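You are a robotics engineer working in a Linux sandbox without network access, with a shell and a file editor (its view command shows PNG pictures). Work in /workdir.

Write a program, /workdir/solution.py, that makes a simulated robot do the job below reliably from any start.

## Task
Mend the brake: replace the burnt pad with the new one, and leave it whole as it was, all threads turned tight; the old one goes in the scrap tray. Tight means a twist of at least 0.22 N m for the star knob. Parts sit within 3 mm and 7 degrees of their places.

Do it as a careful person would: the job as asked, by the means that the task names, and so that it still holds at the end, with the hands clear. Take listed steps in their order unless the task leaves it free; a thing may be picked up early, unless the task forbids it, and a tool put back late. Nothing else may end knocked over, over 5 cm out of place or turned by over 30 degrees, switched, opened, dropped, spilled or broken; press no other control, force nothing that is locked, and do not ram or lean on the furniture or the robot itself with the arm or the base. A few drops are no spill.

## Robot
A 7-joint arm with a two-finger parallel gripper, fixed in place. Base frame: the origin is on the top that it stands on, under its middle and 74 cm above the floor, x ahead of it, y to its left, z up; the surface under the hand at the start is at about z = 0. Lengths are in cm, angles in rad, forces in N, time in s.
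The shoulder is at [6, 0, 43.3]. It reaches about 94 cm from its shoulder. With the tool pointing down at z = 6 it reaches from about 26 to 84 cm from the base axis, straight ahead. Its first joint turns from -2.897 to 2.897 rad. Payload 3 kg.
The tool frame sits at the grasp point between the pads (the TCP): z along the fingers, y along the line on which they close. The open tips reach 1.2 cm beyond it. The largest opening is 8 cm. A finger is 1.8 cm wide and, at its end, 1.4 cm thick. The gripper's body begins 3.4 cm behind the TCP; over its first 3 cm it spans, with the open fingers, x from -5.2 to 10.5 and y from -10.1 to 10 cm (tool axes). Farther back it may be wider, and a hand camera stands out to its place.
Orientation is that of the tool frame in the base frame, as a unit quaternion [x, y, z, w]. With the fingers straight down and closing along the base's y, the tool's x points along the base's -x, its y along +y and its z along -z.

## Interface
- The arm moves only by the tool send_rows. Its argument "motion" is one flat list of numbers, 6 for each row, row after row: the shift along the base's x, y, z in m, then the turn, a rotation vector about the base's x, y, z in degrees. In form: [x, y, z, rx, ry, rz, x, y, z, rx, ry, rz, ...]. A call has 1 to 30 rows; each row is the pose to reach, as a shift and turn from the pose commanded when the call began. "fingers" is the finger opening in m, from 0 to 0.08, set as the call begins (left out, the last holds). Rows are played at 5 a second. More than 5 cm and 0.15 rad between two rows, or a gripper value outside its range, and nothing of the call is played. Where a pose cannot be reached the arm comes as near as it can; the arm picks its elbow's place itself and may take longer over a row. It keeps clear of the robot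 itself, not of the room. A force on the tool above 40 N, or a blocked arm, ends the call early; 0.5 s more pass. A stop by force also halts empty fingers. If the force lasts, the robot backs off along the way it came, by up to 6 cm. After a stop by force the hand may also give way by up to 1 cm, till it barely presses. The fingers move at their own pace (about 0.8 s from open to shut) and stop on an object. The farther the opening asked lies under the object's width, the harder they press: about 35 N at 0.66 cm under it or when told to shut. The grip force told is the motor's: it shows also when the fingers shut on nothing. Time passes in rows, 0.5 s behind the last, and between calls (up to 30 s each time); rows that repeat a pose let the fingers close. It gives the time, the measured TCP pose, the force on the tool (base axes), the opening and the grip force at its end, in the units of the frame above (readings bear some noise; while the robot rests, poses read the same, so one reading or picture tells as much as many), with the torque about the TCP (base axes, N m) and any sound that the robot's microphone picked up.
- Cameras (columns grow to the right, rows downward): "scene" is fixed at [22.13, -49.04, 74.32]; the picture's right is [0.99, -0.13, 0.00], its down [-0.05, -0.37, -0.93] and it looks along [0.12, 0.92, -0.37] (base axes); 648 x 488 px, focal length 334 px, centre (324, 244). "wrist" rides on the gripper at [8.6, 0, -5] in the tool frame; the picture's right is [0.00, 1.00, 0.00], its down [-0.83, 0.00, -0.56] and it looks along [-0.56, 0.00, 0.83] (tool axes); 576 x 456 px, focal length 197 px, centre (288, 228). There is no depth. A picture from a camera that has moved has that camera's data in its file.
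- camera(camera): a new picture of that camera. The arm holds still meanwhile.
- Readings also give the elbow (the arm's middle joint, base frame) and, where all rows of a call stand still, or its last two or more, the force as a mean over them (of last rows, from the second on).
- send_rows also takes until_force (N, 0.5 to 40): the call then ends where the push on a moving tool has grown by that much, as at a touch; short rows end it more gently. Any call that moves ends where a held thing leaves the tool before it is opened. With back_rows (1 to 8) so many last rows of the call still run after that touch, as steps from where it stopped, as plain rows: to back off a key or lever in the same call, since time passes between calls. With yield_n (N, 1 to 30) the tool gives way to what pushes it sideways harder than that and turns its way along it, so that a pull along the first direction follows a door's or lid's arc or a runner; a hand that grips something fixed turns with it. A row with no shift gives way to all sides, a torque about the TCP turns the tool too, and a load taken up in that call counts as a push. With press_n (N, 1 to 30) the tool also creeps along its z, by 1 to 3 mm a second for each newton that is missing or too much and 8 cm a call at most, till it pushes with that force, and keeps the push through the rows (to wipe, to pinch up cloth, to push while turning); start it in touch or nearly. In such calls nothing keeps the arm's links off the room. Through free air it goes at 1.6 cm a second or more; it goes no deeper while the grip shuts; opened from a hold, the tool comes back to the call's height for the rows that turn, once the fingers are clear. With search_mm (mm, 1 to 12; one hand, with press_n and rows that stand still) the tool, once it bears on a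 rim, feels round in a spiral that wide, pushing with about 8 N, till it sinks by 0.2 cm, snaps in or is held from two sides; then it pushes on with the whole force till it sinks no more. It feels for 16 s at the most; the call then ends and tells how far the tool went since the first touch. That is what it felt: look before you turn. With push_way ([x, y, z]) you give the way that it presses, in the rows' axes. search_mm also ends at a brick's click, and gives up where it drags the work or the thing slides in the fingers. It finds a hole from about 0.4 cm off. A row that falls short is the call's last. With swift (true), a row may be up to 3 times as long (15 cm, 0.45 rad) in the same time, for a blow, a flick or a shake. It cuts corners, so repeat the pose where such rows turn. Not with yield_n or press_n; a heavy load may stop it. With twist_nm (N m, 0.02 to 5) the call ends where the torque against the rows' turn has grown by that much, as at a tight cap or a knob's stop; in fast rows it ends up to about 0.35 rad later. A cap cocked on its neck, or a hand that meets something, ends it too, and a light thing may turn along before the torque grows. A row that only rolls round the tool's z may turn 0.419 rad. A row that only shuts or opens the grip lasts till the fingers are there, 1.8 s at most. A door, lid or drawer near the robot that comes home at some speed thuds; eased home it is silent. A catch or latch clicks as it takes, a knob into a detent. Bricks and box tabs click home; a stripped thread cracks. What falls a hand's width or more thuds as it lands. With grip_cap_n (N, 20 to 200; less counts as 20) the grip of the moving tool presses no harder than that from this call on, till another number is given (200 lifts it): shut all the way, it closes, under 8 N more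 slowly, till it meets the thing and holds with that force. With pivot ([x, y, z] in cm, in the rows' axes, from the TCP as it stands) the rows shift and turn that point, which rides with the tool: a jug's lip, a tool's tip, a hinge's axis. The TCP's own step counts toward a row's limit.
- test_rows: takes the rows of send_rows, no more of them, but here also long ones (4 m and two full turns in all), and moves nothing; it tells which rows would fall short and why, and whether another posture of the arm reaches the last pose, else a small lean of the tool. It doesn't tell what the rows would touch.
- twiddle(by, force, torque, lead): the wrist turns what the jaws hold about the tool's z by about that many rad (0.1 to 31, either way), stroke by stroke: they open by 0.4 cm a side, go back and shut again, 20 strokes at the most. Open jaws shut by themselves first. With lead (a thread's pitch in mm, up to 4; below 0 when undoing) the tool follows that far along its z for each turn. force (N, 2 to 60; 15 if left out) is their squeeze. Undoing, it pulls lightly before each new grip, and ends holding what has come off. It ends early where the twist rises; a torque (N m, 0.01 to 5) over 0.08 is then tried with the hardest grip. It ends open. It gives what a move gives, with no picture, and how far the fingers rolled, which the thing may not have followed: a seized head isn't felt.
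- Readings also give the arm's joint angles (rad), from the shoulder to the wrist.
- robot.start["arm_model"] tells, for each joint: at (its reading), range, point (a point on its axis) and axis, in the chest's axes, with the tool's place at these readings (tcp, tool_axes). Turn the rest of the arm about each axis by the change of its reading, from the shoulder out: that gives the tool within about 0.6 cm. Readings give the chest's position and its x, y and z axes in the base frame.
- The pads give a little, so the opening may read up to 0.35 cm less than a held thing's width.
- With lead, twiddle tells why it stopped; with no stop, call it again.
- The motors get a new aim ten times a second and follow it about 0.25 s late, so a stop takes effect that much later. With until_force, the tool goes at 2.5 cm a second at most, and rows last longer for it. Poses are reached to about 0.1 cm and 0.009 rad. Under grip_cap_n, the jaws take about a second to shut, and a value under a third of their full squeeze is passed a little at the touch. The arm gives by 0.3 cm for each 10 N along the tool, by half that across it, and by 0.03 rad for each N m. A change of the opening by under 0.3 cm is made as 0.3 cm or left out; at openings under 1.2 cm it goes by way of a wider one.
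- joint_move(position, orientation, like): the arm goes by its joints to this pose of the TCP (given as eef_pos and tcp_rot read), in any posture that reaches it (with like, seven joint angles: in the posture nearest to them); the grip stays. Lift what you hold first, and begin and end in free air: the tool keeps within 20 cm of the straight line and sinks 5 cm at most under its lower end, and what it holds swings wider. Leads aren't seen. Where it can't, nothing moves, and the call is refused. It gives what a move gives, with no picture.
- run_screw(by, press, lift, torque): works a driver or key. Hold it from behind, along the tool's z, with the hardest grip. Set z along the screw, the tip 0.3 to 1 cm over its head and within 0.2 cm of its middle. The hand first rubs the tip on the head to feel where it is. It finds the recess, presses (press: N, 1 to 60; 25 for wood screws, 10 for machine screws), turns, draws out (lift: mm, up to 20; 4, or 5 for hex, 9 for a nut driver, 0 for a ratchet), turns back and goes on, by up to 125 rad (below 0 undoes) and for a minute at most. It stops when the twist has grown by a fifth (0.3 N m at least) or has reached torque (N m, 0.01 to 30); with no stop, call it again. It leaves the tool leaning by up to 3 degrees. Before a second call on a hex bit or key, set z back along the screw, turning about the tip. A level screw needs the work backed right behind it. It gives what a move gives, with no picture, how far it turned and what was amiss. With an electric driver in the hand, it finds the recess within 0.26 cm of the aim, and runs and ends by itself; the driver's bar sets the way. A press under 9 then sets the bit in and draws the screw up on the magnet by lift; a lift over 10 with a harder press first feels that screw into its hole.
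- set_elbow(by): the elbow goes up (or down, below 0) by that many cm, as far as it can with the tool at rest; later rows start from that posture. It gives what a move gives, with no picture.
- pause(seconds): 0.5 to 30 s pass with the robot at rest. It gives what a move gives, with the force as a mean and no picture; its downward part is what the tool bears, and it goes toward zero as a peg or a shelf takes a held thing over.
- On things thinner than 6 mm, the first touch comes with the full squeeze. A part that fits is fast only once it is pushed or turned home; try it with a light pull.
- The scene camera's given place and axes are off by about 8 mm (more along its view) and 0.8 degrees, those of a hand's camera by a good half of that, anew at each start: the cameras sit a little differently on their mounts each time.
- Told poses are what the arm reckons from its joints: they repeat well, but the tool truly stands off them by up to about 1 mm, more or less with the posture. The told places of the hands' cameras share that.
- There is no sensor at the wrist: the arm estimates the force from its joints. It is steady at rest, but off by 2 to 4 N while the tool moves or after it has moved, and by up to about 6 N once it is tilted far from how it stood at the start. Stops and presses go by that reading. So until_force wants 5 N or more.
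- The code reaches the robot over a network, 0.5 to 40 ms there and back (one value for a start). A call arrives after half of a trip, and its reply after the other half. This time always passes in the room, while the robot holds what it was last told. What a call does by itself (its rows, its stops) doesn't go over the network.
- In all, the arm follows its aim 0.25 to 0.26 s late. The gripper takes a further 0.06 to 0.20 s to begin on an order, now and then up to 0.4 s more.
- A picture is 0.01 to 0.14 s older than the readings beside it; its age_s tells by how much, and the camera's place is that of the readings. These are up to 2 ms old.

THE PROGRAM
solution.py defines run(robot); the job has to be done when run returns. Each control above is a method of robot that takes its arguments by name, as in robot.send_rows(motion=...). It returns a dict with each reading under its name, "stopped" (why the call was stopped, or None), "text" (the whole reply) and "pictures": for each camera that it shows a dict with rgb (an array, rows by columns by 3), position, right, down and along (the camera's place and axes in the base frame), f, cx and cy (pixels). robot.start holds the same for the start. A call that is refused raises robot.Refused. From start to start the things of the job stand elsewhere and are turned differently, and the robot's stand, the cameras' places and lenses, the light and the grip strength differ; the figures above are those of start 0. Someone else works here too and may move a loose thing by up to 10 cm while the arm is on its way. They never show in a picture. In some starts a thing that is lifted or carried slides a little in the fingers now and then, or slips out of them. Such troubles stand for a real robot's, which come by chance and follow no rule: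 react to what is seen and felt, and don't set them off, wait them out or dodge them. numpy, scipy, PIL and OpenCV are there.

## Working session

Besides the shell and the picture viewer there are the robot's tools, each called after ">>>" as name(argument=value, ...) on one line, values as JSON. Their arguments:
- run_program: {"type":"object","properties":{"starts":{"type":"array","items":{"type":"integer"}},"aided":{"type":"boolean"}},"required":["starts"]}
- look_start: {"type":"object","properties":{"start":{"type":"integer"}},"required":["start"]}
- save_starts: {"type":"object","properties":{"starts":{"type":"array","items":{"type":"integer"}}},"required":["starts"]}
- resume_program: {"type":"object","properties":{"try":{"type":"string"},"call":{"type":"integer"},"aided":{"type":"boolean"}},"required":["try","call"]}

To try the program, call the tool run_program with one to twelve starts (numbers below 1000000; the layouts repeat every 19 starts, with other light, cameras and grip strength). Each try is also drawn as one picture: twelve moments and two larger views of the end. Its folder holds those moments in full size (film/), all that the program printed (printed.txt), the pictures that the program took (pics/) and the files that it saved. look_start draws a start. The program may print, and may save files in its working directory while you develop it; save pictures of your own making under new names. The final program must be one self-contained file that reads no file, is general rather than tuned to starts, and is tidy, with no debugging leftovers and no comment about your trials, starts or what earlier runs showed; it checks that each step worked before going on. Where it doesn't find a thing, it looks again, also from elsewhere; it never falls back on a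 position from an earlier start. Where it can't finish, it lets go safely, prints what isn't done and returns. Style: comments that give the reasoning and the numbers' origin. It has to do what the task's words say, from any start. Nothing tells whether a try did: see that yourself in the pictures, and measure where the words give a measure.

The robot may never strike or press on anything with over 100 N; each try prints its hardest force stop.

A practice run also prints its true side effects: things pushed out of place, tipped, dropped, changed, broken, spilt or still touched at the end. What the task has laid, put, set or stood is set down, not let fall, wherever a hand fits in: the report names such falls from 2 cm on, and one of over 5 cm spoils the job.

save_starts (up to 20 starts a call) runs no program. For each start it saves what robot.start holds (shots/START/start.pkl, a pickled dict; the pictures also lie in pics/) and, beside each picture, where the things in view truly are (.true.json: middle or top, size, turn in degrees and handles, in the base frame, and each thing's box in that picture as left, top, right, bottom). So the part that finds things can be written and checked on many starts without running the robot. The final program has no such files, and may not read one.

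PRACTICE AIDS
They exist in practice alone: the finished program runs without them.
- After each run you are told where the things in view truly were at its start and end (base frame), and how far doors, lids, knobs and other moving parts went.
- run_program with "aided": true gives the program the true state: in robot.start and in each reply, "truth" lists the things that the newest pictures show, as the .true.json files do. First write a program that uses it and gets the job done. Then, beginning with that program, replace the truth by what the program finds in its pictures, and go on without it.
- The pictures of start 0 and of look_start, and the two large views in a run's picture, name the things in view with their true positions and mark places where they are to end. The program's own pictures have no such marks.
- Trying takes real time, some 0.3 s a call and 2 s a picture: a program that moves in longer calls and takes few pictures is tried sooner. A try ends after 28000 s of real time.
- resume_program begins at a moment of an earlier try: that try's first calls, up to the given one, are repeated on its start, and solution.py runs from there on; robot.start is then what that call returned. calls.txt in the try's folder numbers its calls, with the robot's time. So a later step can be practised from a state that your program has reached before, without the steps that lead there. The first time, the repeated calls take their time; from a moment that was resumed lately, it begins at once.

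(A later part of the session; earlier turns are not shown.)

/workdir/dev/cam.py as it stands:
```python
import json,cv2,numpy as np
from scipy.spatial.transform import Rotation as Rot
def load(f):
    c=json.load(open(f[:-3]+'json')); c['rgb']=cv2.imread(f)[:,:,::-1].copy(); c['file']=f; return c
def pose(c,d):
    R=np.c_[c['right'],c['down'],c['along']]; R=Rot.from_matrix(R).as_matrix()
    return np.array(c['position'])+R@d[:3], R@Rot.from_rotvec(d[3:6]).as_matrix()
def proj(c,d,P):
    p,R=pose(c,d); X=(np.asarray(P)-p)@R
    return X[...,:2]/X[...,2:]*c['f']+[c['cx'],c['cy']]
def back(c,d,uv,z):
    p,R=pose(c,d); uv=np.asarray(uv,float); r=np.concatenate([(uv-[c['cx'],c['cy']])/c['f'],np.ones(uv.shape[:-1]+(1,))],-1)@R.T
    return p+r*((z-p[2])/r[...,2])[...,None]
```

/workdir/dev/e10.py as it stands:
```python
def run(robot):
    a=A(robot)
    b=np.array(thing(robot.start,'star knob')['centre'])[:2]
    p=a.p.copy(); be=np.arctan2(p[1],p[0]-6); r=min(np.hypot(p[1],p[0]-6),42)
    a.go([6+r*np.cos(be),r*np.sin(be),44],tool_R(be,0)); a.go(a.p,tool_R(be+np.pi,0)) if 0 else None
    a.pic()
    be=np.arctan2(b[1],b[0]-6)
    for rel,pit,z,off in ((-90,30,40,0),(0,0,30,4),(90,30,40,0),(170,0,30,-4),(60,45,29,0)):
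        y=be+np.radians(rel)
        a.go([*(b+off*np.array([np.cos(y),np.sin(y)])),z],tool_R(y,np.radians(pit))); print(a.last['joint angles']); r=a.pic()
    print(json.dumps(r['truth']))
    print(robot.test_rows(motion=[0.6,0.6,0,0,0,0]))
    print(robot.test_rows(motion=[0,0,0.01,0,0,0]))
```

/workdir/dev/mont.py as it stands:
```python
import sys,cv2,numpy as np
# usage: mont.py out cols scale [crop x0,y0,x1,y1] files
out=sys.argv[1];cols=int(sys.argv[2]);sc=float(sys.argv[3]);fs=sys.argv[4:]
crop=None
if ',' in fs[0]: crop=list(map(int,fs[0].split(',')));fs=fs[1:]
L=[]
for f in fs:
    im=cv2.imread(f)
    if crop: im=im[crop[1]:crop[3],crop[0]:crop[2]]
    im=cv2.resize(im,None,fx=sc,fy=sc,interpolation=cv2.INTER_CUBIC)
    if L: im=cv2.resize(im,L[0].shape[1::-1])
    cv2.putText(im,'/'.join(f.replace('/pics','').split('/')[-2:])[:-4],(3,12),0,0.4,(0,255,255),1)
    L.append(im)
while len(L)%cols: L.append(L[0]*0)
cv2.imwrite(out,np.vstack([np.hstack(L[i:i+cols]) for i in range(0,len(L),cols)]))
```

View /tmp/m.png

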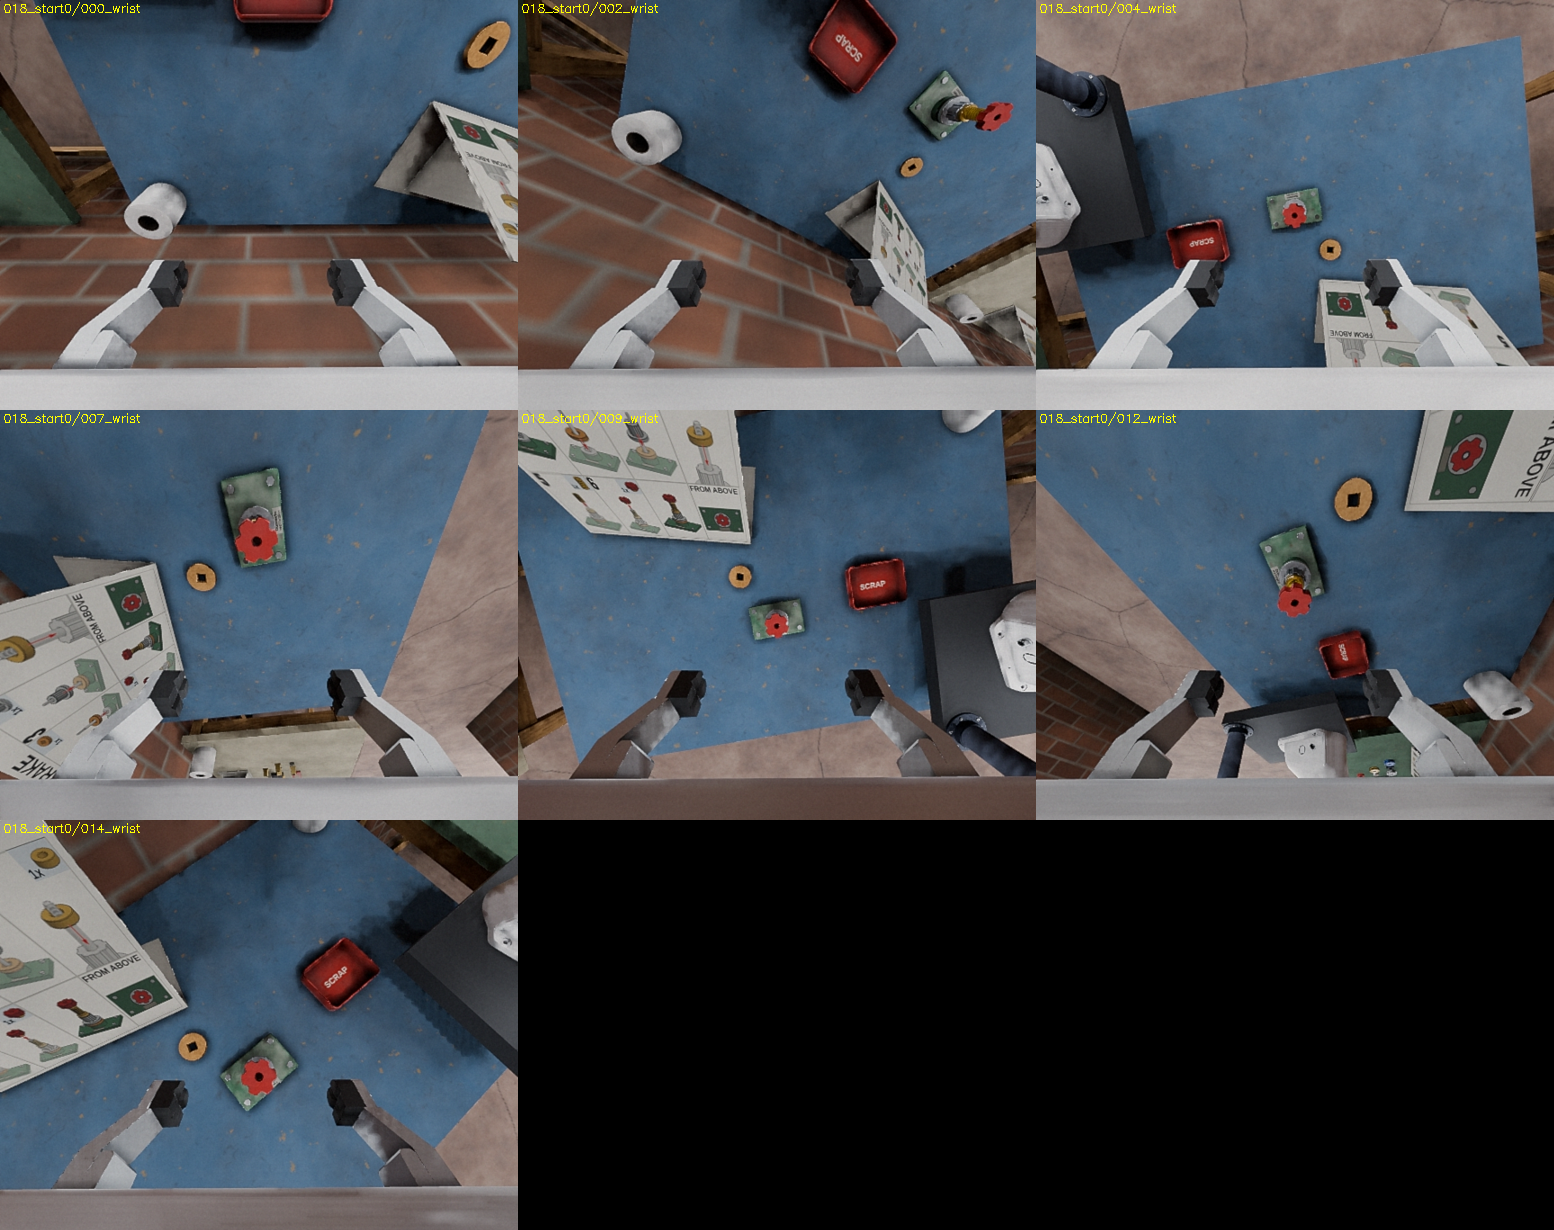

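View /tmp/m2.png

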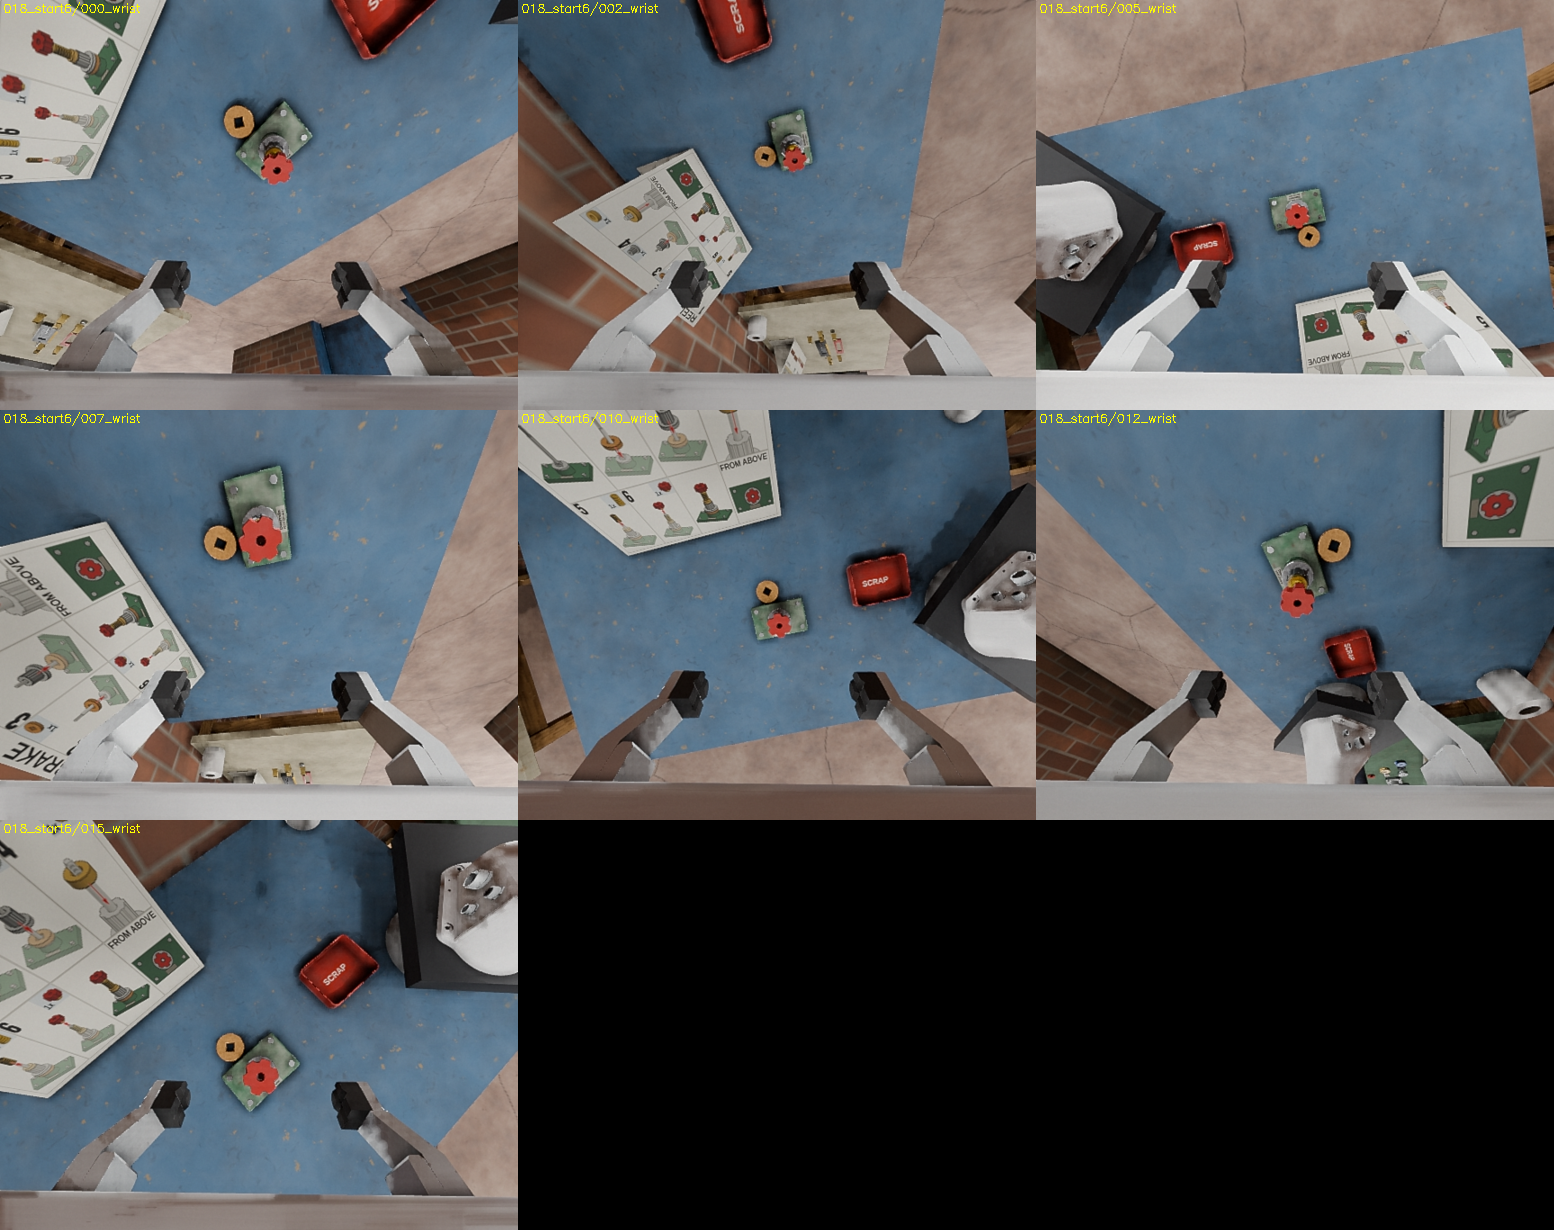

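```bash
cd /workdir; grep -v "test_rows" dev/e10.py | sed "s/print(json.dumps(r\['truth'\]))/json.dump(r['truth'],open('truth.json','w'))/; s/print(a.last\['joint angles'\]); //" > dev/e11.py; sed "s/else: print('go'.*//" dev/lib0.py > /tmp/l.py; cat /tmp/l.py dev/e11.py > solution.py; python3 -c "import ast;ast.parse(open('solution.py').read())"; tail -12 solution.py
```

```text
    print(' | '.join(l for l in r['text'].split('\n') if not l.startswith(('chest','elbow','joints allow','truth'))))
def run(robot):
    a=A(robot)
    b=np.array(thing(robot.start,'star knob')['centre'])[:2]
    p=a.p.copy(); be=np.arctan2(p[1],p[0]-6); r=min(np.hypot(p[1],p[0]-6),42)
    a.go([6+r*np.cos(be),r*np.sin(be),44],tool_R(be,0)); a.go(a.p,tool_R(be+np.pi,0)) if 0 else None
    a.pic()
    be=np.arctan2(b[1],b[0]-6)
    for rel,pit,z,off in ((-90,30,40,0),(0,0,30,4),(90,30,40,0),(170,0,30,-4),(60,45,29,0)):
        y=be+np.radians(rel)
        a.go([*(b+off*np.array([np.cos(y),np.sin(y)])),z],tool_R(y,np.radians(pit))); r=a.pic()
    json.dump(r['truth'],open('truth.json','w'))
```

>>> run_program(starts=[7,13,14,15,16,17,18], aided=true)

```text
start 7: the program ran to its end; ended at 17 s after 12 calls; force stops 0; side effects: none; picture: runs/019_start7/film.png
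truly, at the start (base frame, cm): new pad middle [49.6, 45.4, 0.5], turned 165.0 degrees; brake hub middle [46.3, 24.4, 5.6], turned -135.0 degrees; brass thrust ring middle [46.3, 24.4, 7.7], turned -135.0 degrees; yellow spring middle [46.3, 24.4, 9.8], turned -135.0 degrees; star knob middle [46.3, 24.4, 12.6], turned -135.0 degrees; burnt pad middle [46.3, 24.4, 3.4], turned -135.0 degrees; scrap tray top [30.4, 2.1, 0.3], turned 45.0 degrees; scrap tray middle [30.4, 2.1, 1.5], turned -135.0 degrees
truly, at the end (base frame, cm): new pad middle [49.6, 45.4, 0.5], turned 165.0 degrees; brake hub middle [46.3, 24.4, 5.6], turned -135.0 degrees; brass thrust ring middle [46.3, 24.4, 7.7], turned -135.0 degrees; yellow spring middle [46.3, 24.4, 9.8], turned -135.0 degrees; star knob middle [46.3, 24.4, 12.6], turned -135.0 degrees; burnt pad middle [46.3, 24.4, 3.4], turned -135.0 degrees; scrap tray top [30.4, 2.1, 0.3], turned 45.0 degrees; scrap tray middle [30.4, 2.1, 1.5], turned -135.0 degrees; leaflet middle [81.8, 21.8, 13.3], turned -148.0 degrees

start 13: the program ran to its end; ended at 18 s after 12 calls; force stops 0; side effects: none; picture: runs/019_start13/film.png
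truly, at the start (base frame, cm): new pad middle [54.1, -9.8, 0.5], turned -31.0 degrees; brake hub middle [55.0, -20.5, 5.6], turned -180.0 degrees; brass thrust ring middle [55.0, -20.5, 7.7], turned -180.0 degrees; yellow spring middle [55.0, -20.5, 9.8], turned -180.0 degrees; star knob middle [55.0, -20.5, 12.6], turned -180.0 degrees; burnt pad middle [55.0, -20.5, 3.4], turned -180.0 degrees; scrap tray top [28.0, -25.0, 0.3], turned 0.0 degrees; scrap tray middle [28.0, -25.0, 1.5], turned 180.0 degrees
truly, at the end (base frame, cm): new pad middle [54.1, -9.8, 0.5], turned -31.0 degrees; brake hub middle [55.0, -20.5, 5.6], turned -180.0 degrees; brass thrust ring middle [55.0, -20.5, 7.7], turned -180.0 degrees; yellow spring middle [55.0, -20.5, 9.8], turned -180.0 degrees; star knob middle [55.0, -20.5, 12.6], turned -180.0 degrees; burnt pad middle [55.0, -20.5, 3.4], turned -180.0 degrees; scrap tray top [28.0, -25.0, 0.3], turned 0.0 degrees; scrap tray middle [28.0, -25.0, 1.5], turned 180.0 degrees; leaflet middle [80.7, -50.5, 13.3], turned 163.0 degrees

start 14: the program ran to its end; ended at 18 s after 12 calls; force stops 0; side effects: none; picture: runs/019_start14/film.png
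truly, at the start (base frame, cm): new pad middle [30.4, 18.6, 0.5], turned -138.0 degrees; brake hub middle [55.0, 15.5, 5.6], turned 0.0 degrees; brass thrust ring middle [55.0, 15.5, 7.7], turned 0.0 degrees; yellow spring middle [55.0, 15.5, 9.8], turned 0.0 degrees; star knob middle [55.0, 15.5, 12.6], turned 0.0 degrees; burnt pad middle [55.0, 15.5, 3.4], turned 0.0 degrees; scrap tray top [82.0, 20.0, 0.3], turned 180.0 degrees
truly, at the end (base frame, cm): new pad middle [30.4, 18.6, 0.5], turned -138.0 degrees; brake hub middle [55.0, 15.5, 5.6], turned 0.0 degrees; brass thrust ring middle [55.0, 15.5, 7.7], turned 0.0 degrees; yellow spring middle [55.0, 15.5, 9.8], turned 0.0 degrees; star knob middle [55.0, 15.5, 12.6], turned 0.0 degrees; scrap tray top [82.0, 20.0, 0.3], turned 180.0 degrees; scrap tray middle [82.0, 20.0, 1.5], turned 0.0 degrees; leaflet middle [40.4, 50.2, 13.3], turned 18.0 degrees

start 15: the program ran to its end; ended at 19 s after 12 calls; force stops 0; side effects: none; picture: runs/019_start15/film.png
truly, at the start (base frame, cm): new pad middle [23.5, 52.3, 0.5], turned -3.0 degrees; brake hub middle [10.5, 55.0, 5.6], turned -90.0 degrees; brass thrust ring middle [10.5, 55.0, 7.7], turned -90.0 degrees; yellow spring middle [10.5, 55.0, 9.8], turned -90.0 degrees; star knob middle [10.5, 55.0, 12.6], turned -90.0 degrees; scrap tray top [15.0, 28.0, 0.3], turned 90.0 degrees
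truly, at the end (base frame, cm): new pad middle [23.5, 52.3, 0.5], turned -3.0 degrees; brake hub middle [10.5, 55.0, 5.6], turned -90.0 degrees; yellow spring middle [10.5, 55.0, 9.8], turned -90.0 degrees; star knob middle [10.5, 55.0, 12.6], turned -90.0 degrees; scrap tray top [15.0, 28.0, 0.3], turned 90.0 degrees; scrap tray middle [15.0, 28.0, 1.5], turned -90.0 degrees

start 16: the program ran to its end; ended at 19 s after 12 calls; force stops 0; side effects: none; picture: runs/019_start16/film.png
truly, at the start (base frame, cm): new pad middle [19.2, 68.4, 0.5], turned -7.0 degrees; brake hub middle [15.5, 55.0, 5.6], turned -90.0 degrees; brass thrust ring middle [15.5, 55.0, 7.7], turned -90.0 degrees; yellow spring middle [15.5, 55.0, 9.8], turned -90.0 degrees; star knob middle [15.5, 55.0, 12.6], turned -90.0 degrees; burnt pad middle [15.5, 55.0, 3.4], turned -90.0 degrees; scrap tray top [20.0, 28.0, 0.3], turned 90.0 degrees; scrap tray middle [20.0, 28.0, 1.5], turned -90.0 degrees
truly, at the end (base frame, cm): new pad middle [19.2, 68.4, 0.5], turned -7.0 degrees; brake hub middle [15.5, 55.0, 5.6], turned -90.0 degrees; brass thrust ring middle [15.5, 55.0, 7.7], turned -90.0 degrees; yellow spring middle [15.5, 55.0, 9.8], turned -90.0 degrees; star knob middle [15.5, 55.0, 12.6], turned -90.0 degrees; scrap tray top [20.0, 28.0, 0.3], turned 90.0 degrees; scrap tray middle [20.0, 28.0, 1.5], turned -90.0 degrees

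start 17: the program ran to its end; ended at 19 s after 12 calls; force stops 0; side effects: none; picture: runs/019_start17/film.png
truly, at the start (base frame, cm): new pad middle [68.9, 33.1, 0.5], turned -164.0 degrees; brake hub middle [39.2, 24.4, 5.6], turned -135.0 degrees; brass thrust ring middle [39.2, 24.4, 7.7], turned -135.0 degrees; yellow spring middle [39.2, 24.4, 9.8], turned -135.0 degrees; star knob middle [39.2, 24.4, 12.6], turned -135.0 degrees; burnt pad middle [39.2, 24.4, 3.4], turned -135.0 degrees; scrap tray top [23.3, 2.1, 0.3], turned 45.0 degrees
truly, at the end (base frame, cm): new pad middle [68.9, 33.1, 0.5], turned -164.0 degrees; brake hub middle [39.2, 24.4, 5.6], turned -135.0 degrees; brass thrust ring middle [39.2, 24.4, 7.7], turned -135.0 degrees; yellow spring middle [39.2, 24.4, 9.8], turned -135.0 degrees; star knob middle [39.2, 24.4, 12.6], turned -135.0 degrees; burnt pad middle [39.2, 24.4, 3.4], turned -135.0 degrees; scrap tray top [23.3, 2.1, 0.3], turned 45.0 degrees; scrap tray middle [23.3, 2.1, 1.5], turned -135.0 degrees

start 18: the program ran to its end; ended at 20 s after 12 calls; force stops 0; side effects: none; picture: runs/019_start18/film.png
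truly, at the start (base frame, cm): new pad middle [27.2, 73.1, 0.5], turned -112.0 degrees; brake hub middle [15.5, 55.0, 5.6], turned -90.0 degrees; brass thrust ring middle [15.5, 55.0, 7.7], turned -90.0 degrees; yellow spring middle [15.5, 55.0, 9.8], turned -90.0 degrees; star knob middle [15.5, 55.0, 12.6], turned -90.0 degrees; burnt pad middle [15.5, 55.0, 3.4], turned -90.0 degrees; scrap tray top [20.0, 28.0, 0.3], turned 90.0 degrees
truly, at the end (base frame, cm): new pad middle [27.2, 73.1, 0.5], turned -112.0 degrees; brake hub middle [15.5, 55.0, 5.6], turned -90.0 degrees; yellow spring middle [15.5, 55.0, 9.8], turned -90.0 degrees; star knob middle [15.5, 55.0, 12.6], turned -90.0 degrees; scrap tray top [20.0, 28.0, 0.3], turned 90.0 degrees; scrap tray middle [20.0, 28.0, 1.5], turned -90.0 degrees
```

```bash
cd /workdir; cat > dev/ortho.py <<'E'
import sys;sys.path.insert(0,'dev')
from cam import *
import glob
out=[]
for s in range(19):
    d=glob.glob(f'runs/01[89]_start{s}')[0]
    fs=sorted(glob.glob(d+'/pics/*wrist.png'))
    S=2.6
    xs=np.arange(-30,110,1/S);ys=np.arange(100,-90,-1/S)
    X,Y=np.meshgrid(xs,ys);P=np.stack([X,Y,0*X],-1)
    acc=np.zeros(X.shape+(3,));best=np.zeros(X.shape)
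    for f in fs:
        c=load(f);p,R=pose(c,np.zeros(6));Z=((P-p)@R)[...,2]
        uv=proj(c,np.zeros(6),P).astype('f4')
        im=cv2.remap(c['rgb'],uv[...,0],uv[...,1],cv2.INTER_LINEAR)
        ok=(Z>1)&(uv[...,0]>0)&(uv[...,0]<575)&(uv[...,1]>0)&(uv[...,1]<280)
        w=ok*p[2]/np.linalg.norm(P-p,axis=-1)
        m=w>best;acc[m]=im[m];best[m]=w[m]
    im=acc.astype('u1')[:,:,::-1].copy()
    px=lambda x,y:(int((x+30)*S),int((100-y)*S))
    cv2.circle(im,px(6,0),3,(0,0,255),-1)
    for r in (30,50,70):cv2.circle(im,px(6,0),int(r*S),(0,255,0),1)
    cv2.putText(im,str(s),(5,20),0,0.8,(0,255,255),2)
    out.append(im)
out.append(out[0]*0)
cv2.imwrite('/tmp/o1.png',np.vstack([np.hstack(out[i:i+5]) for i in (0,5)]))
cv2.imwrite('/tmp/o2.png',np.vstack([np.hstack(out[i:i+5]) for i in (10,15)]))
E
python3 dev/ortho.py
```

```text
(no output)
```

View /tmp/o1.png

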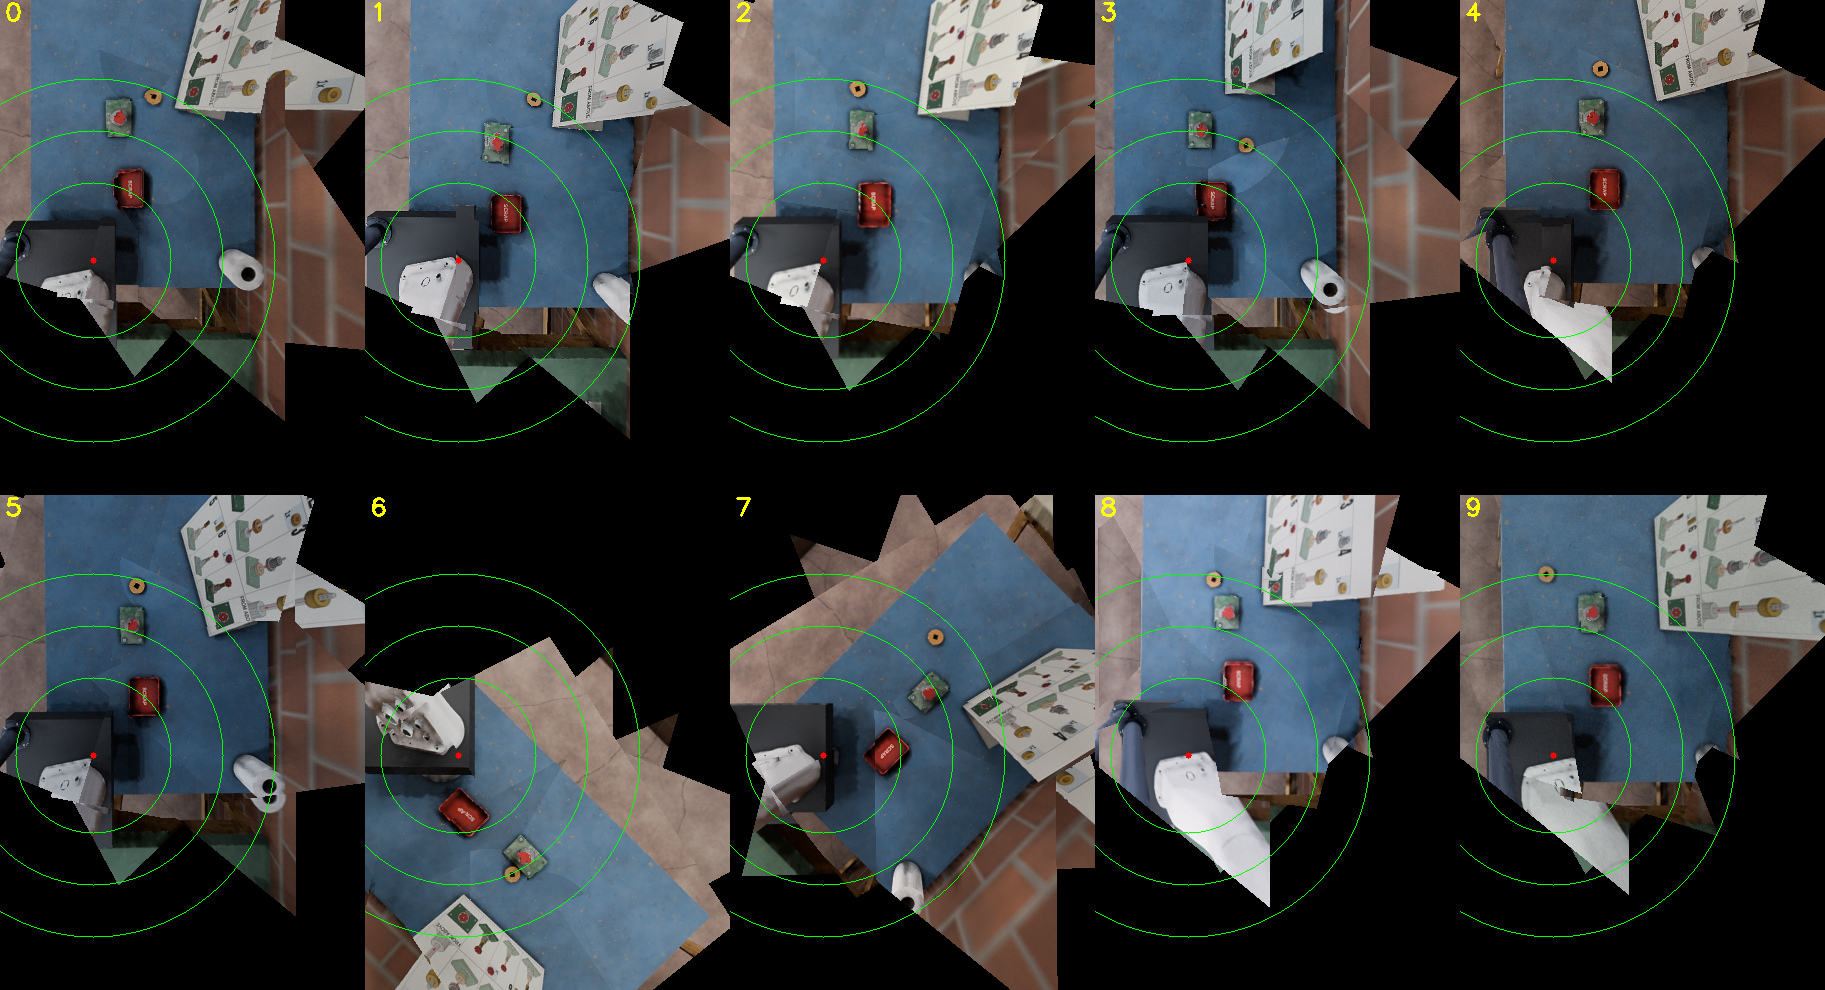

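View /tmp/o2.png

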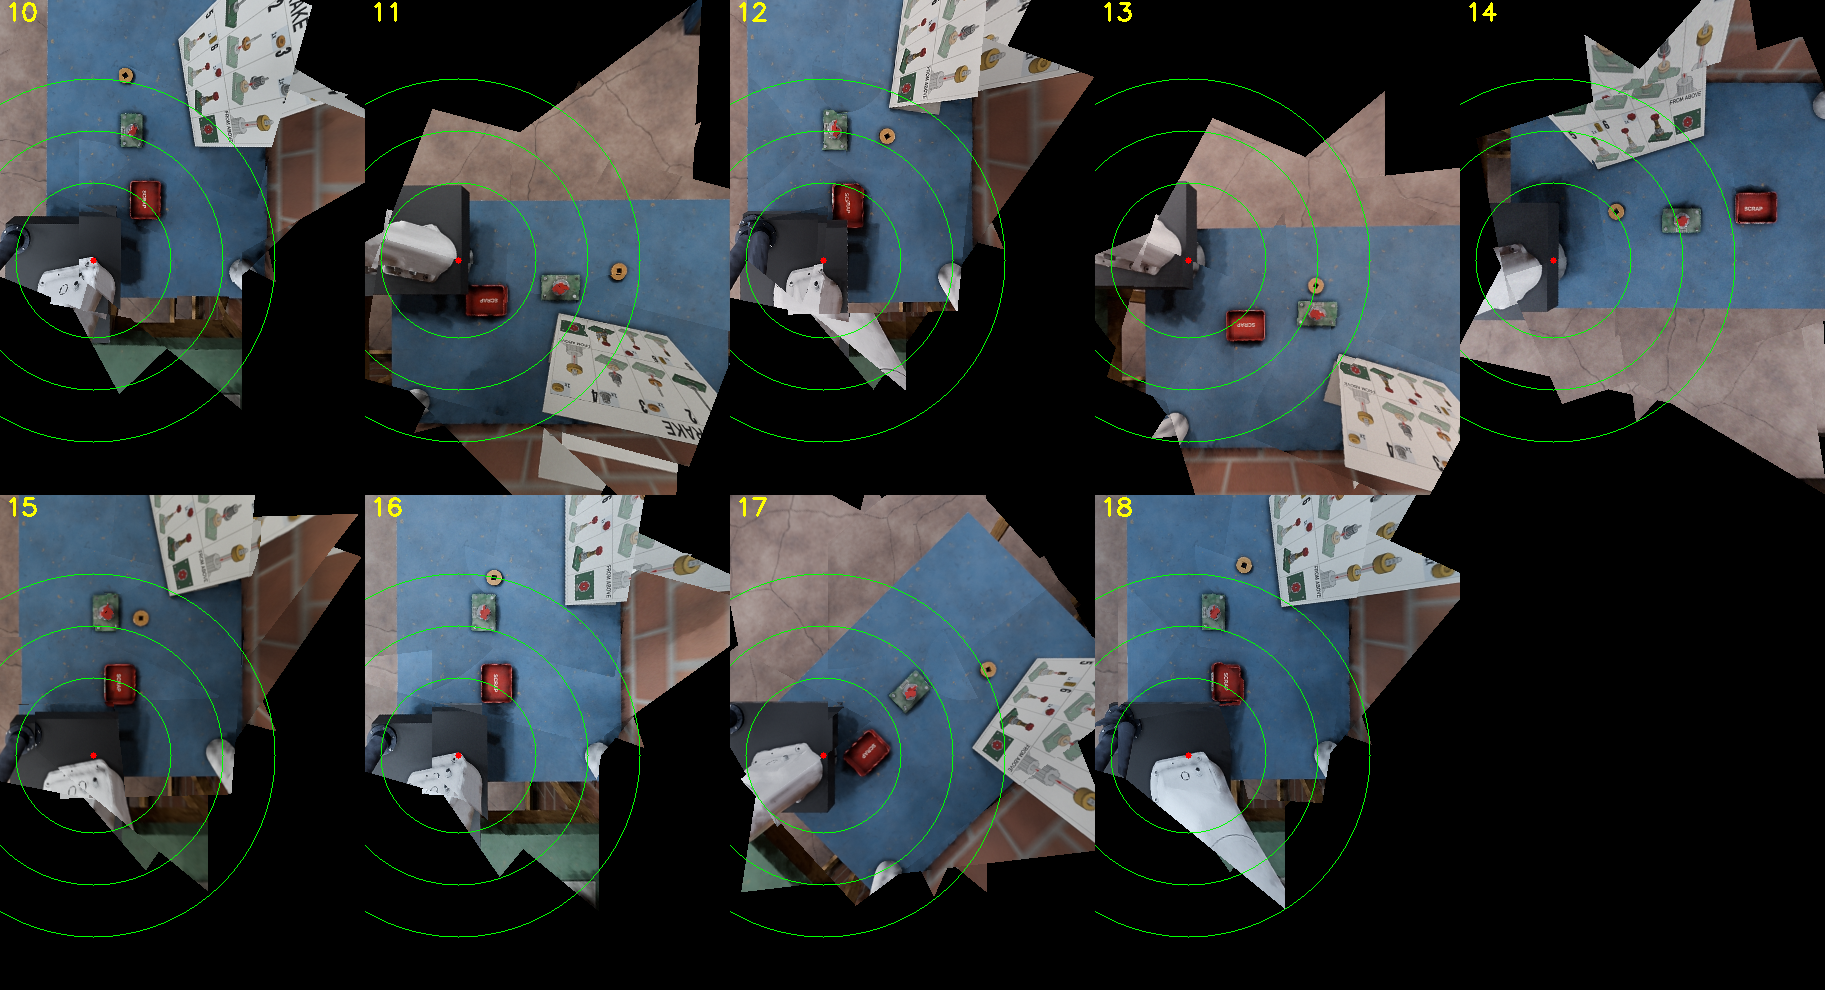

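```bash
cd /workdir; P=runs/010_start7/pics; ls $P | grep wrist.png | tr '\n' ' '; python3 dev/mont.py /tmp/m.png 4 1.25 128,80,448,400 $P/156_wrist.png $P/162_wrist.png $P/178_wrist.png $P/184_wrist.png $P/200_wrist.png $P/206_wrist.png $P/221_wrist.png $P/224_wrist.png $P/236_wrist.png $P/241_wrist.png $P/154_wrist.png $P/160_wrist.png 2>&1 | tail -1
```

```text
150_wrist.png 152_wrist.png 154_wrist.png 157_wrist.png 160_wrist.png 162_wrist.png 164_wrist.png 166_wrist.png 168_wrist.png 170_wrist.png 172_wrist.png 175_wrist.png 177_wrist.png 179_wrist.png 182_wrist.png 184_wrist.png 186_wrist.png 188_wrist.png 190_wrist.png 193_wrist.png 195_wrist.png 197_wrist.png 199_wrist.png 201_wrist.png 204_wrist.png 206_wrist.png 208_wrist.png 211_wrist.png 213_wrist.png 215_wrist.png 217_wrist.png 219_wrist.png 221_wrist.png 224_wrist.png 226_wrist.png 229_wrist.png 231_wrist.png 234_wrist.png 236_wrist.png 239_wrist.png 241_wrist.png TypeError: 'NoneType' object is not subscriptable
```

```bash
cd /workdir; P=runs/010_start7/pics; python3 dev/mont.py /tmp/m.png 4 1.25 128,80,448,400 $(for i in 152 162 177 184 199 206 221 224 236 241 154 160; do echo $P/${i}_wrist.png; done); ls runs/009_start7/pics | grep wrist.png | tr '\n' ' '
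```

```text
109_wrist.png 113_wrist.png 115_wrist.png 117_wrist.png 119_wrist.png 123_wrist.png 125_wrist.png 127_wrist.png 129_wrist.png 131_wrist.png 133_wrist.png 136_wrist.png 139_wrist.png 145_wrist.png 
```

View /tmp/m.png

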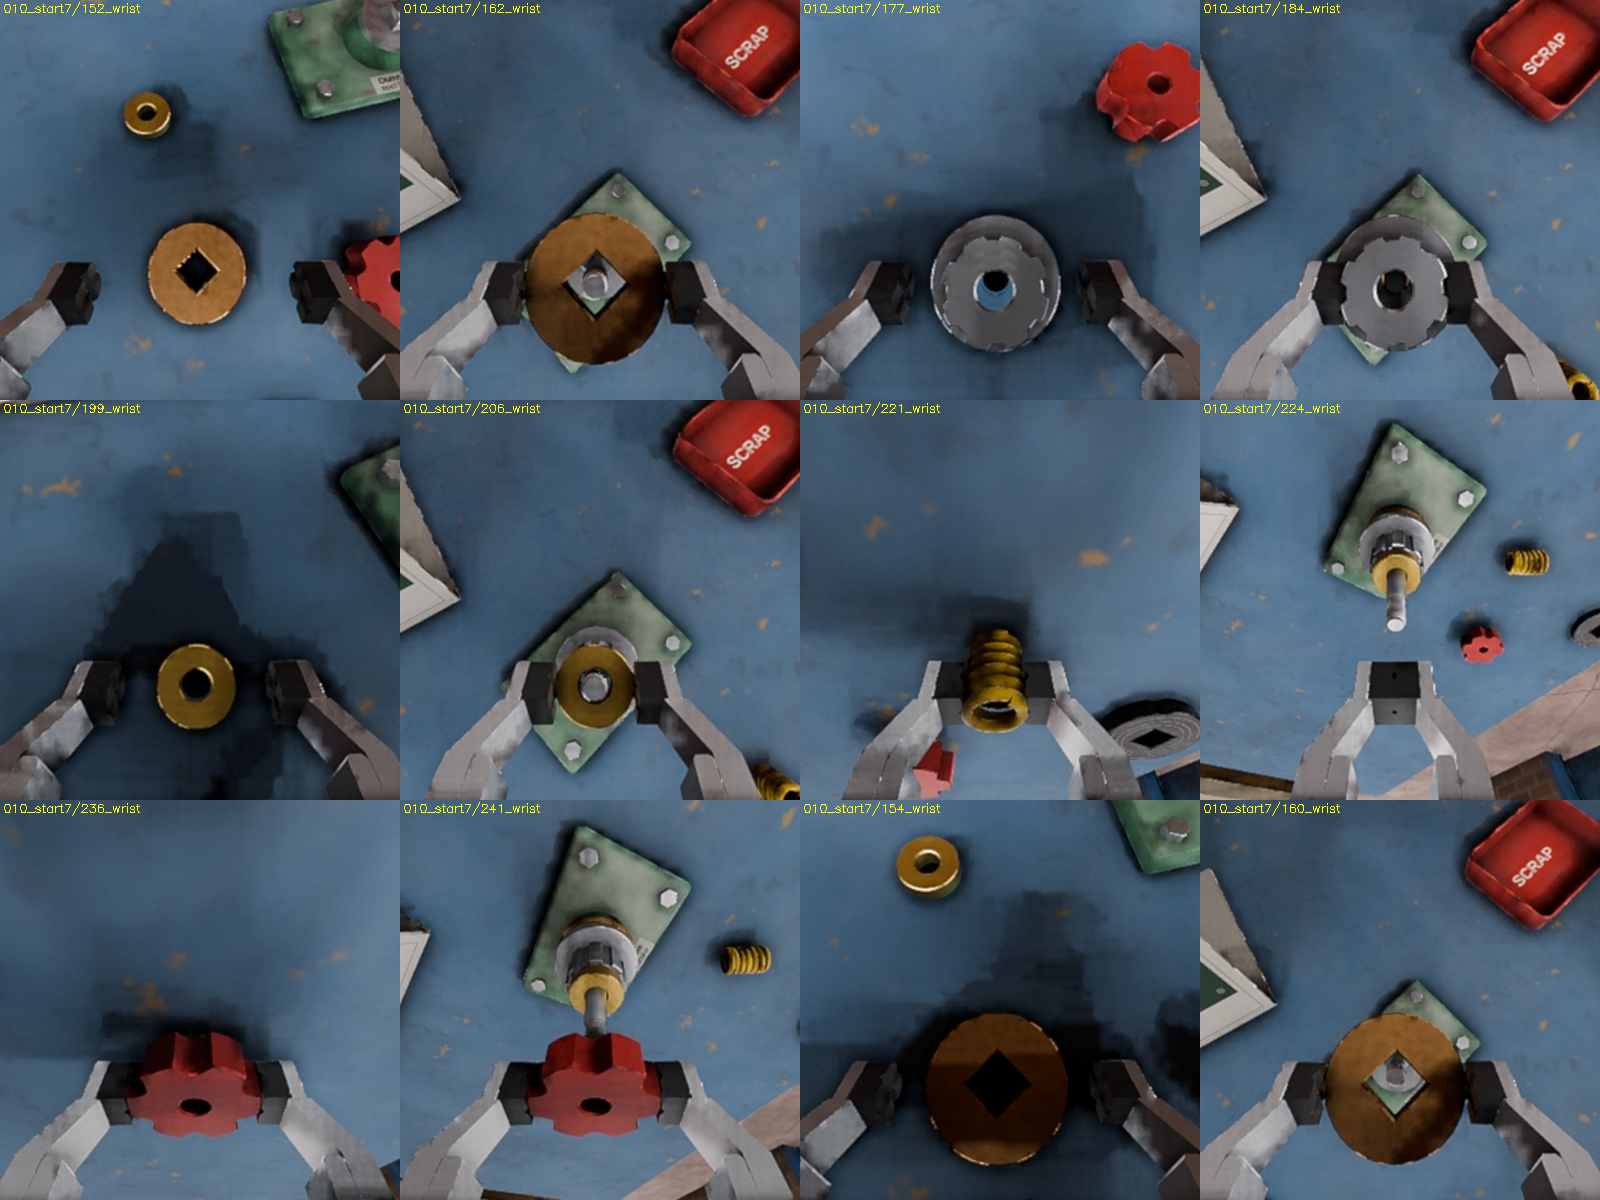

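```bash
cd /workdir; cat > dev/col.py <<'E'
import sys;sys.path.insert(0,'dev')
from cam import *
import glob
def feat(px):
    px=px.astype('f')+2
    return np.c_[np.log(px[:,0]/px[:,1]),np.log(px[:,2]/px[:,1]),px.max(1)]
def samp(c,P):
    uv=np.round(proj(c,np.zeros(6),P)).astype(int); ok=(uv[:,0]>=0)&(uv[:,0]<576)&(uv[:,1]>=0)&(uv[:,1]<280)
    return feat(c['rgb'][uv[ok,1],uv[ok,0]])
rng=np.random.default_rng(0)
for s in range(19):
    d=glob.glob(f'runs/01[89]_start{s}')[0]
    T={}
    for n in ('wrist','scene'):
        for t in json.load(open(f'shots/{s}/pics/000_{n}.true.json'))['things']:
            if 'centre' in t:T[t['name']]=t
    fs=sorted(glob.glob(d+'/pics/*wrist.png')); c=load(fs[-1]);c2=load(fs[-3])
    b=np.array(T['star knob']['centre']);y=np.radians(T['star knob']['yaw']);Rz=np.array([[np.cos(y),np.sin(y)],[-np.sin(y),np.cos(y)]])
    a=rng.uniform(0,6.28,200);U=np.c_[np.cos(a),np.sin(a)]
    pl=np.c_[rng.choice([-1,1],200)*rng.uniform(4.5,6,200),rng.uniform(-2,2,200)]@Rz
    out=[samp(c2,np.c_[b[:2]+U*16,0*a]),samp(c2,np.c_[b[:2]+pl,0*a+1]),samp(c,np.c_[b[:2]+U*1.3,0*a+13.9])]
    if 'new pad' in T: out.append(samp(c2,np.c_[np.array(T['new pad']['centre'])[:2]+U*2,0*a+.9]))
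    out.append(feat(c2['rgb'][430:450,100:470].reshape(-1,3)))
    print('%2d'%s,' | '.join('%5.2f %5.2f %3d'%tuple(np.median(o,0)) if len(o) else '-' for o in out))
c=load('runs/010_start7/pics/224_wrist.png')
for n,f,(x,y) in (('pad',152,(225,260)),('paddark',154,(120,280)),('hub',177,(165,285)),('hub',184,(165,285)),('ring',199,(170,285)),('ring',206,(170,285)),('ring',152,(160,118)),('spring',221,(197,265)),('spring',224,(325,160)),('burnt',221,(322,335)),('benchdark',154,(250,150)),('benchdark',199,(190,190)),('benchdark',154,(285,250)),('knob',236,(170,290)),('knob',236,(195,255)),('tray',162,(310,40)),('leaf',162,(10,150))):
    c=load(f'runs/010_start7/pics/{f}_wrist.png');x=int(x/1.25+128);y=int(y/1.25+80)
    px=c['rgb'][y-3:y+4,x-3:x+4].reshape(-1,3);F=feat(px);print(n,np.median(px,0),np.median(F,0).round(2),F.std(0).round(2))
E
python3 dev/col.py
```

```text
 0 -0.32  0.22 124 | -0.12 -0.13 120 |  1.12 -0.10 170 |  0.30 -0.49 177 |  0.25 -0.10  93
 1 -0.32  0.22 138 | -0.16 -0.10 126 |  0.98 -0.06 178 |  0.19 -0.24 173 |  0.10  0.01 132
 2 -0.31  0.20 140 | -0.17 -0.17 129 |  1.13 -0.14 175 |  0.28 -0.43 208 |  0.13 -0.04 156
 3 -0.39  0.26 124 | -0.19 -0.10 116 |  1.12 -0.08 168 |  0.31 -0.57 157 |  0.24 -0.06  80
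 4 -0.25  0.19 102 | -0.15 -0.22 102 |  1.23 -0.27 152 |  0.33 -0.52 173 |  0.31 -0.18  91
 5 -0.40  0.28 109 | -0.18 -0.11  97 |  1.23 -0.05 140 |  0.30 -0.51 157 |  0.11  0.01  89
 6 -0.27  0.17 132 | -0.10 -0.16 126 |  1.02 -0.16 188 |  0.30 -0.49 171 |  0.25 -0.14 102
 7 -0.32  0.23  96 | -0.14 -0.17  91 |  1.25 -0.15 139 | - |  0.32 -0.13  67
 8 -0.27  0.22 167 | -0.13 -0.05 154 |  0.81 -0.03 205 |  0.21 -0.25 206 |  0.24 -0.06 122
 9 -0.34  0.22 125 | -0.20 -0.14 112 |  1.06 -0.11 158 | - |  0.14 -0.03  96
10 -0.37  0.25 130 | -0.20 -0.12 116 |  1.17 -0.11 150 |  0.26 -0.46 185 |  0.12 -0.02 108
11 -0.32  0.21 106 | -0.13 -0.16  99 |  1.21 -0.20 154 |  0.34 -0.61 160 |  0.28 -0.15  78
12 -0.29  0.22 144 | -0.12 -0.12 124 |  1.14 -0.11 156 |  0.32 -0.47 189 |  0.24 -0.06 111
13 -0.23  0.19 138 | -0.09 -0.15 126 |  1.16 -0.13 163 |  0.31 -0.39 200 |  0.20 -0.04 136
14 -0.35  0.26 135 | -0.21 -0.11 113 |  1.23 -0.07 166 |  0.29 -0.46 168 | -0.01  0.03 208
15 -0.33  0.21 109 | -0.13 -0.16 100 |  1.20 -0.19 147 |  0.33 -0.61 155 |  0.25 -0.14  81
16 -0.30  0.22 169 | -0.19 -0.07 153 |  0.85 -0.04 181 |  0.18 -0.27 198 |  0.12 -0.03 124
17 -0.36  0.26 129 | -0.20 -0.11 113 |  1.10 -0.05 181 |  0.28 -0.42 172 |  0.19 -0.05  97
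18 -0.42  0.29 134 | -0.25 -0.06 117 |  1.04 -0.02 158 |  0.20 -0.36 169 |  0.14 -0.01  85
pad [140.  93.  44.] [  0.41  -0.72 142.  ] [0.01 0.02 3.36]
paddark [2. 3. 3.] [0.   0.22 5.  ] [0.31 0.18 3.27]
hub [90. 89. 92.] [1.0e-02 3.0e-02 9.4e+01] [0.01 0.01 1.08]
hub [105. 104. 107.] [1.00e-02 3.00e-02 1.09e+02] [0.   0.01 1.15]
ring [99. 71. 19.] [  0.32  -1.25 101.  ] [0.01 0.03 1.15]
ring [72. 52. 11.] [ 0.32 -1.43 74.  ] [0.02 0.09 2.7 ]
ring [103.  66.  10.] [  0.43  -1.73 105.  ] [0.03 0.28 7.26]
spring [94. 67.  6.] [ 0.34 -1.98 96.  ] [ 0.04  0.8  19.47]
spring [118.  86.   6.] [  0.31  -2.35 120.  ] [ 0.08  1.2  34.21]
burnt [102.  96.  96.] [ 6.00e-02 -1.00e-02  1.04e+02] [0.01 0.01 8.49]
benchdark [30. 41. 52.] [-0.3   0.23 54.  ] [0.02 0.01 1.19]
benchdark [18. 28. 37.] [-0.39  0.25 39.  ] [0.03 0.02 1.05]
benchdark [3. 3. 4.] [0.   0.15 6.  ] [0.12 0.12 0.84]
knob [111.  50.  49.] [ 7.80e-01 -2.00e-02  1.13e+02] [0.02 0.01 1.43]
knob [27.  2.  2.] [ 2.01  0.   29.  ] [0.18 0.15 2.38]
tray [133.  37.  30.] [  1.25  -0.2  135.  ] [0.04 0.02 8.82]
leaf [106.  98.  90.] [ 8.00e-02 -7.00e-02  1.08e+02] [0.01 0.01 8.78]
```

```bash
cd /workdir; python3 dev/mont.py /tmp/m.png 4 1.25 128,80,448,400 $(for i in 113 119 123 125 127 129 131 133; do echo runs/009_start7/pics/${i}_wrist.png; done); python3 - <<'E'
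import pickle,numpy as np
s=pickle.load(open('/workdir/shots/0/start.pkl','rb'))
print(s.keys()); m=s['arm_model']
for k in m: print(k,m[k])
print(s['pictures']['wrist'].keys(), s['pictures']['wrist']['position'], s['pictures']['wrist']['right'])
E
```

```text
dict_keys(['stopped', 'text', 'time', 'eef_pos', 'tcp_rot', 'contact_force', 'wrist_torque', 'gripper_width', 'gripper_force', 'joint angles', 'elbow', 'chest position', 'chest axes', 'pictures', 'arm_model'])
at [0.56147, -0.22462, 0.03281, 2.5501, 0.0096, 0.81629, 0.58608]
range [[-2.86234, 2.86234], [-1.72788, 1.72788], [-2.86234, 2.86234], [0.10472, 3.03687], [-2.86234, 2.86234], [-0.57596, 3.12414], [-3.64774, 2.07694]]
point [[6.0, 0.0, 0.0], [6.0, 0.0, 0.0], [0.04, -3.75, 30.81], [6.7, 0.76, 32.65], [34.66, 19.44, 12.35], [34.66, 19.44, 12.35], [41.99, 24.31, 1.65]]
axis [[0.0, 0.0, 1.0], [-0.5324, 0.8465, 0.0], [-0.1886, -0.1186, 0.9749], [-0.5591, 0.8291, -0.0073], [0.6068, 0.4032, -0.685], [-0.5536, 0.8328, -0.0002], [0.0, -0.0003, -1.0]]
slides [False, False, False, False, False, False, False]
tcp [41.99, 24.3, -8.35]
tool_axes [[-1.0, -0.0006, 0.0], [-0.0006, 1.0, -0.0003], [0.0, -0.0003, -1.0]]
dict_keys(['position', 'right', 'down', 'along', 'f', 'cx', 'cy', 'age_s', 'rgb']) [33.39 24.28 39.92] [-0.     1.    -0.001]
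```

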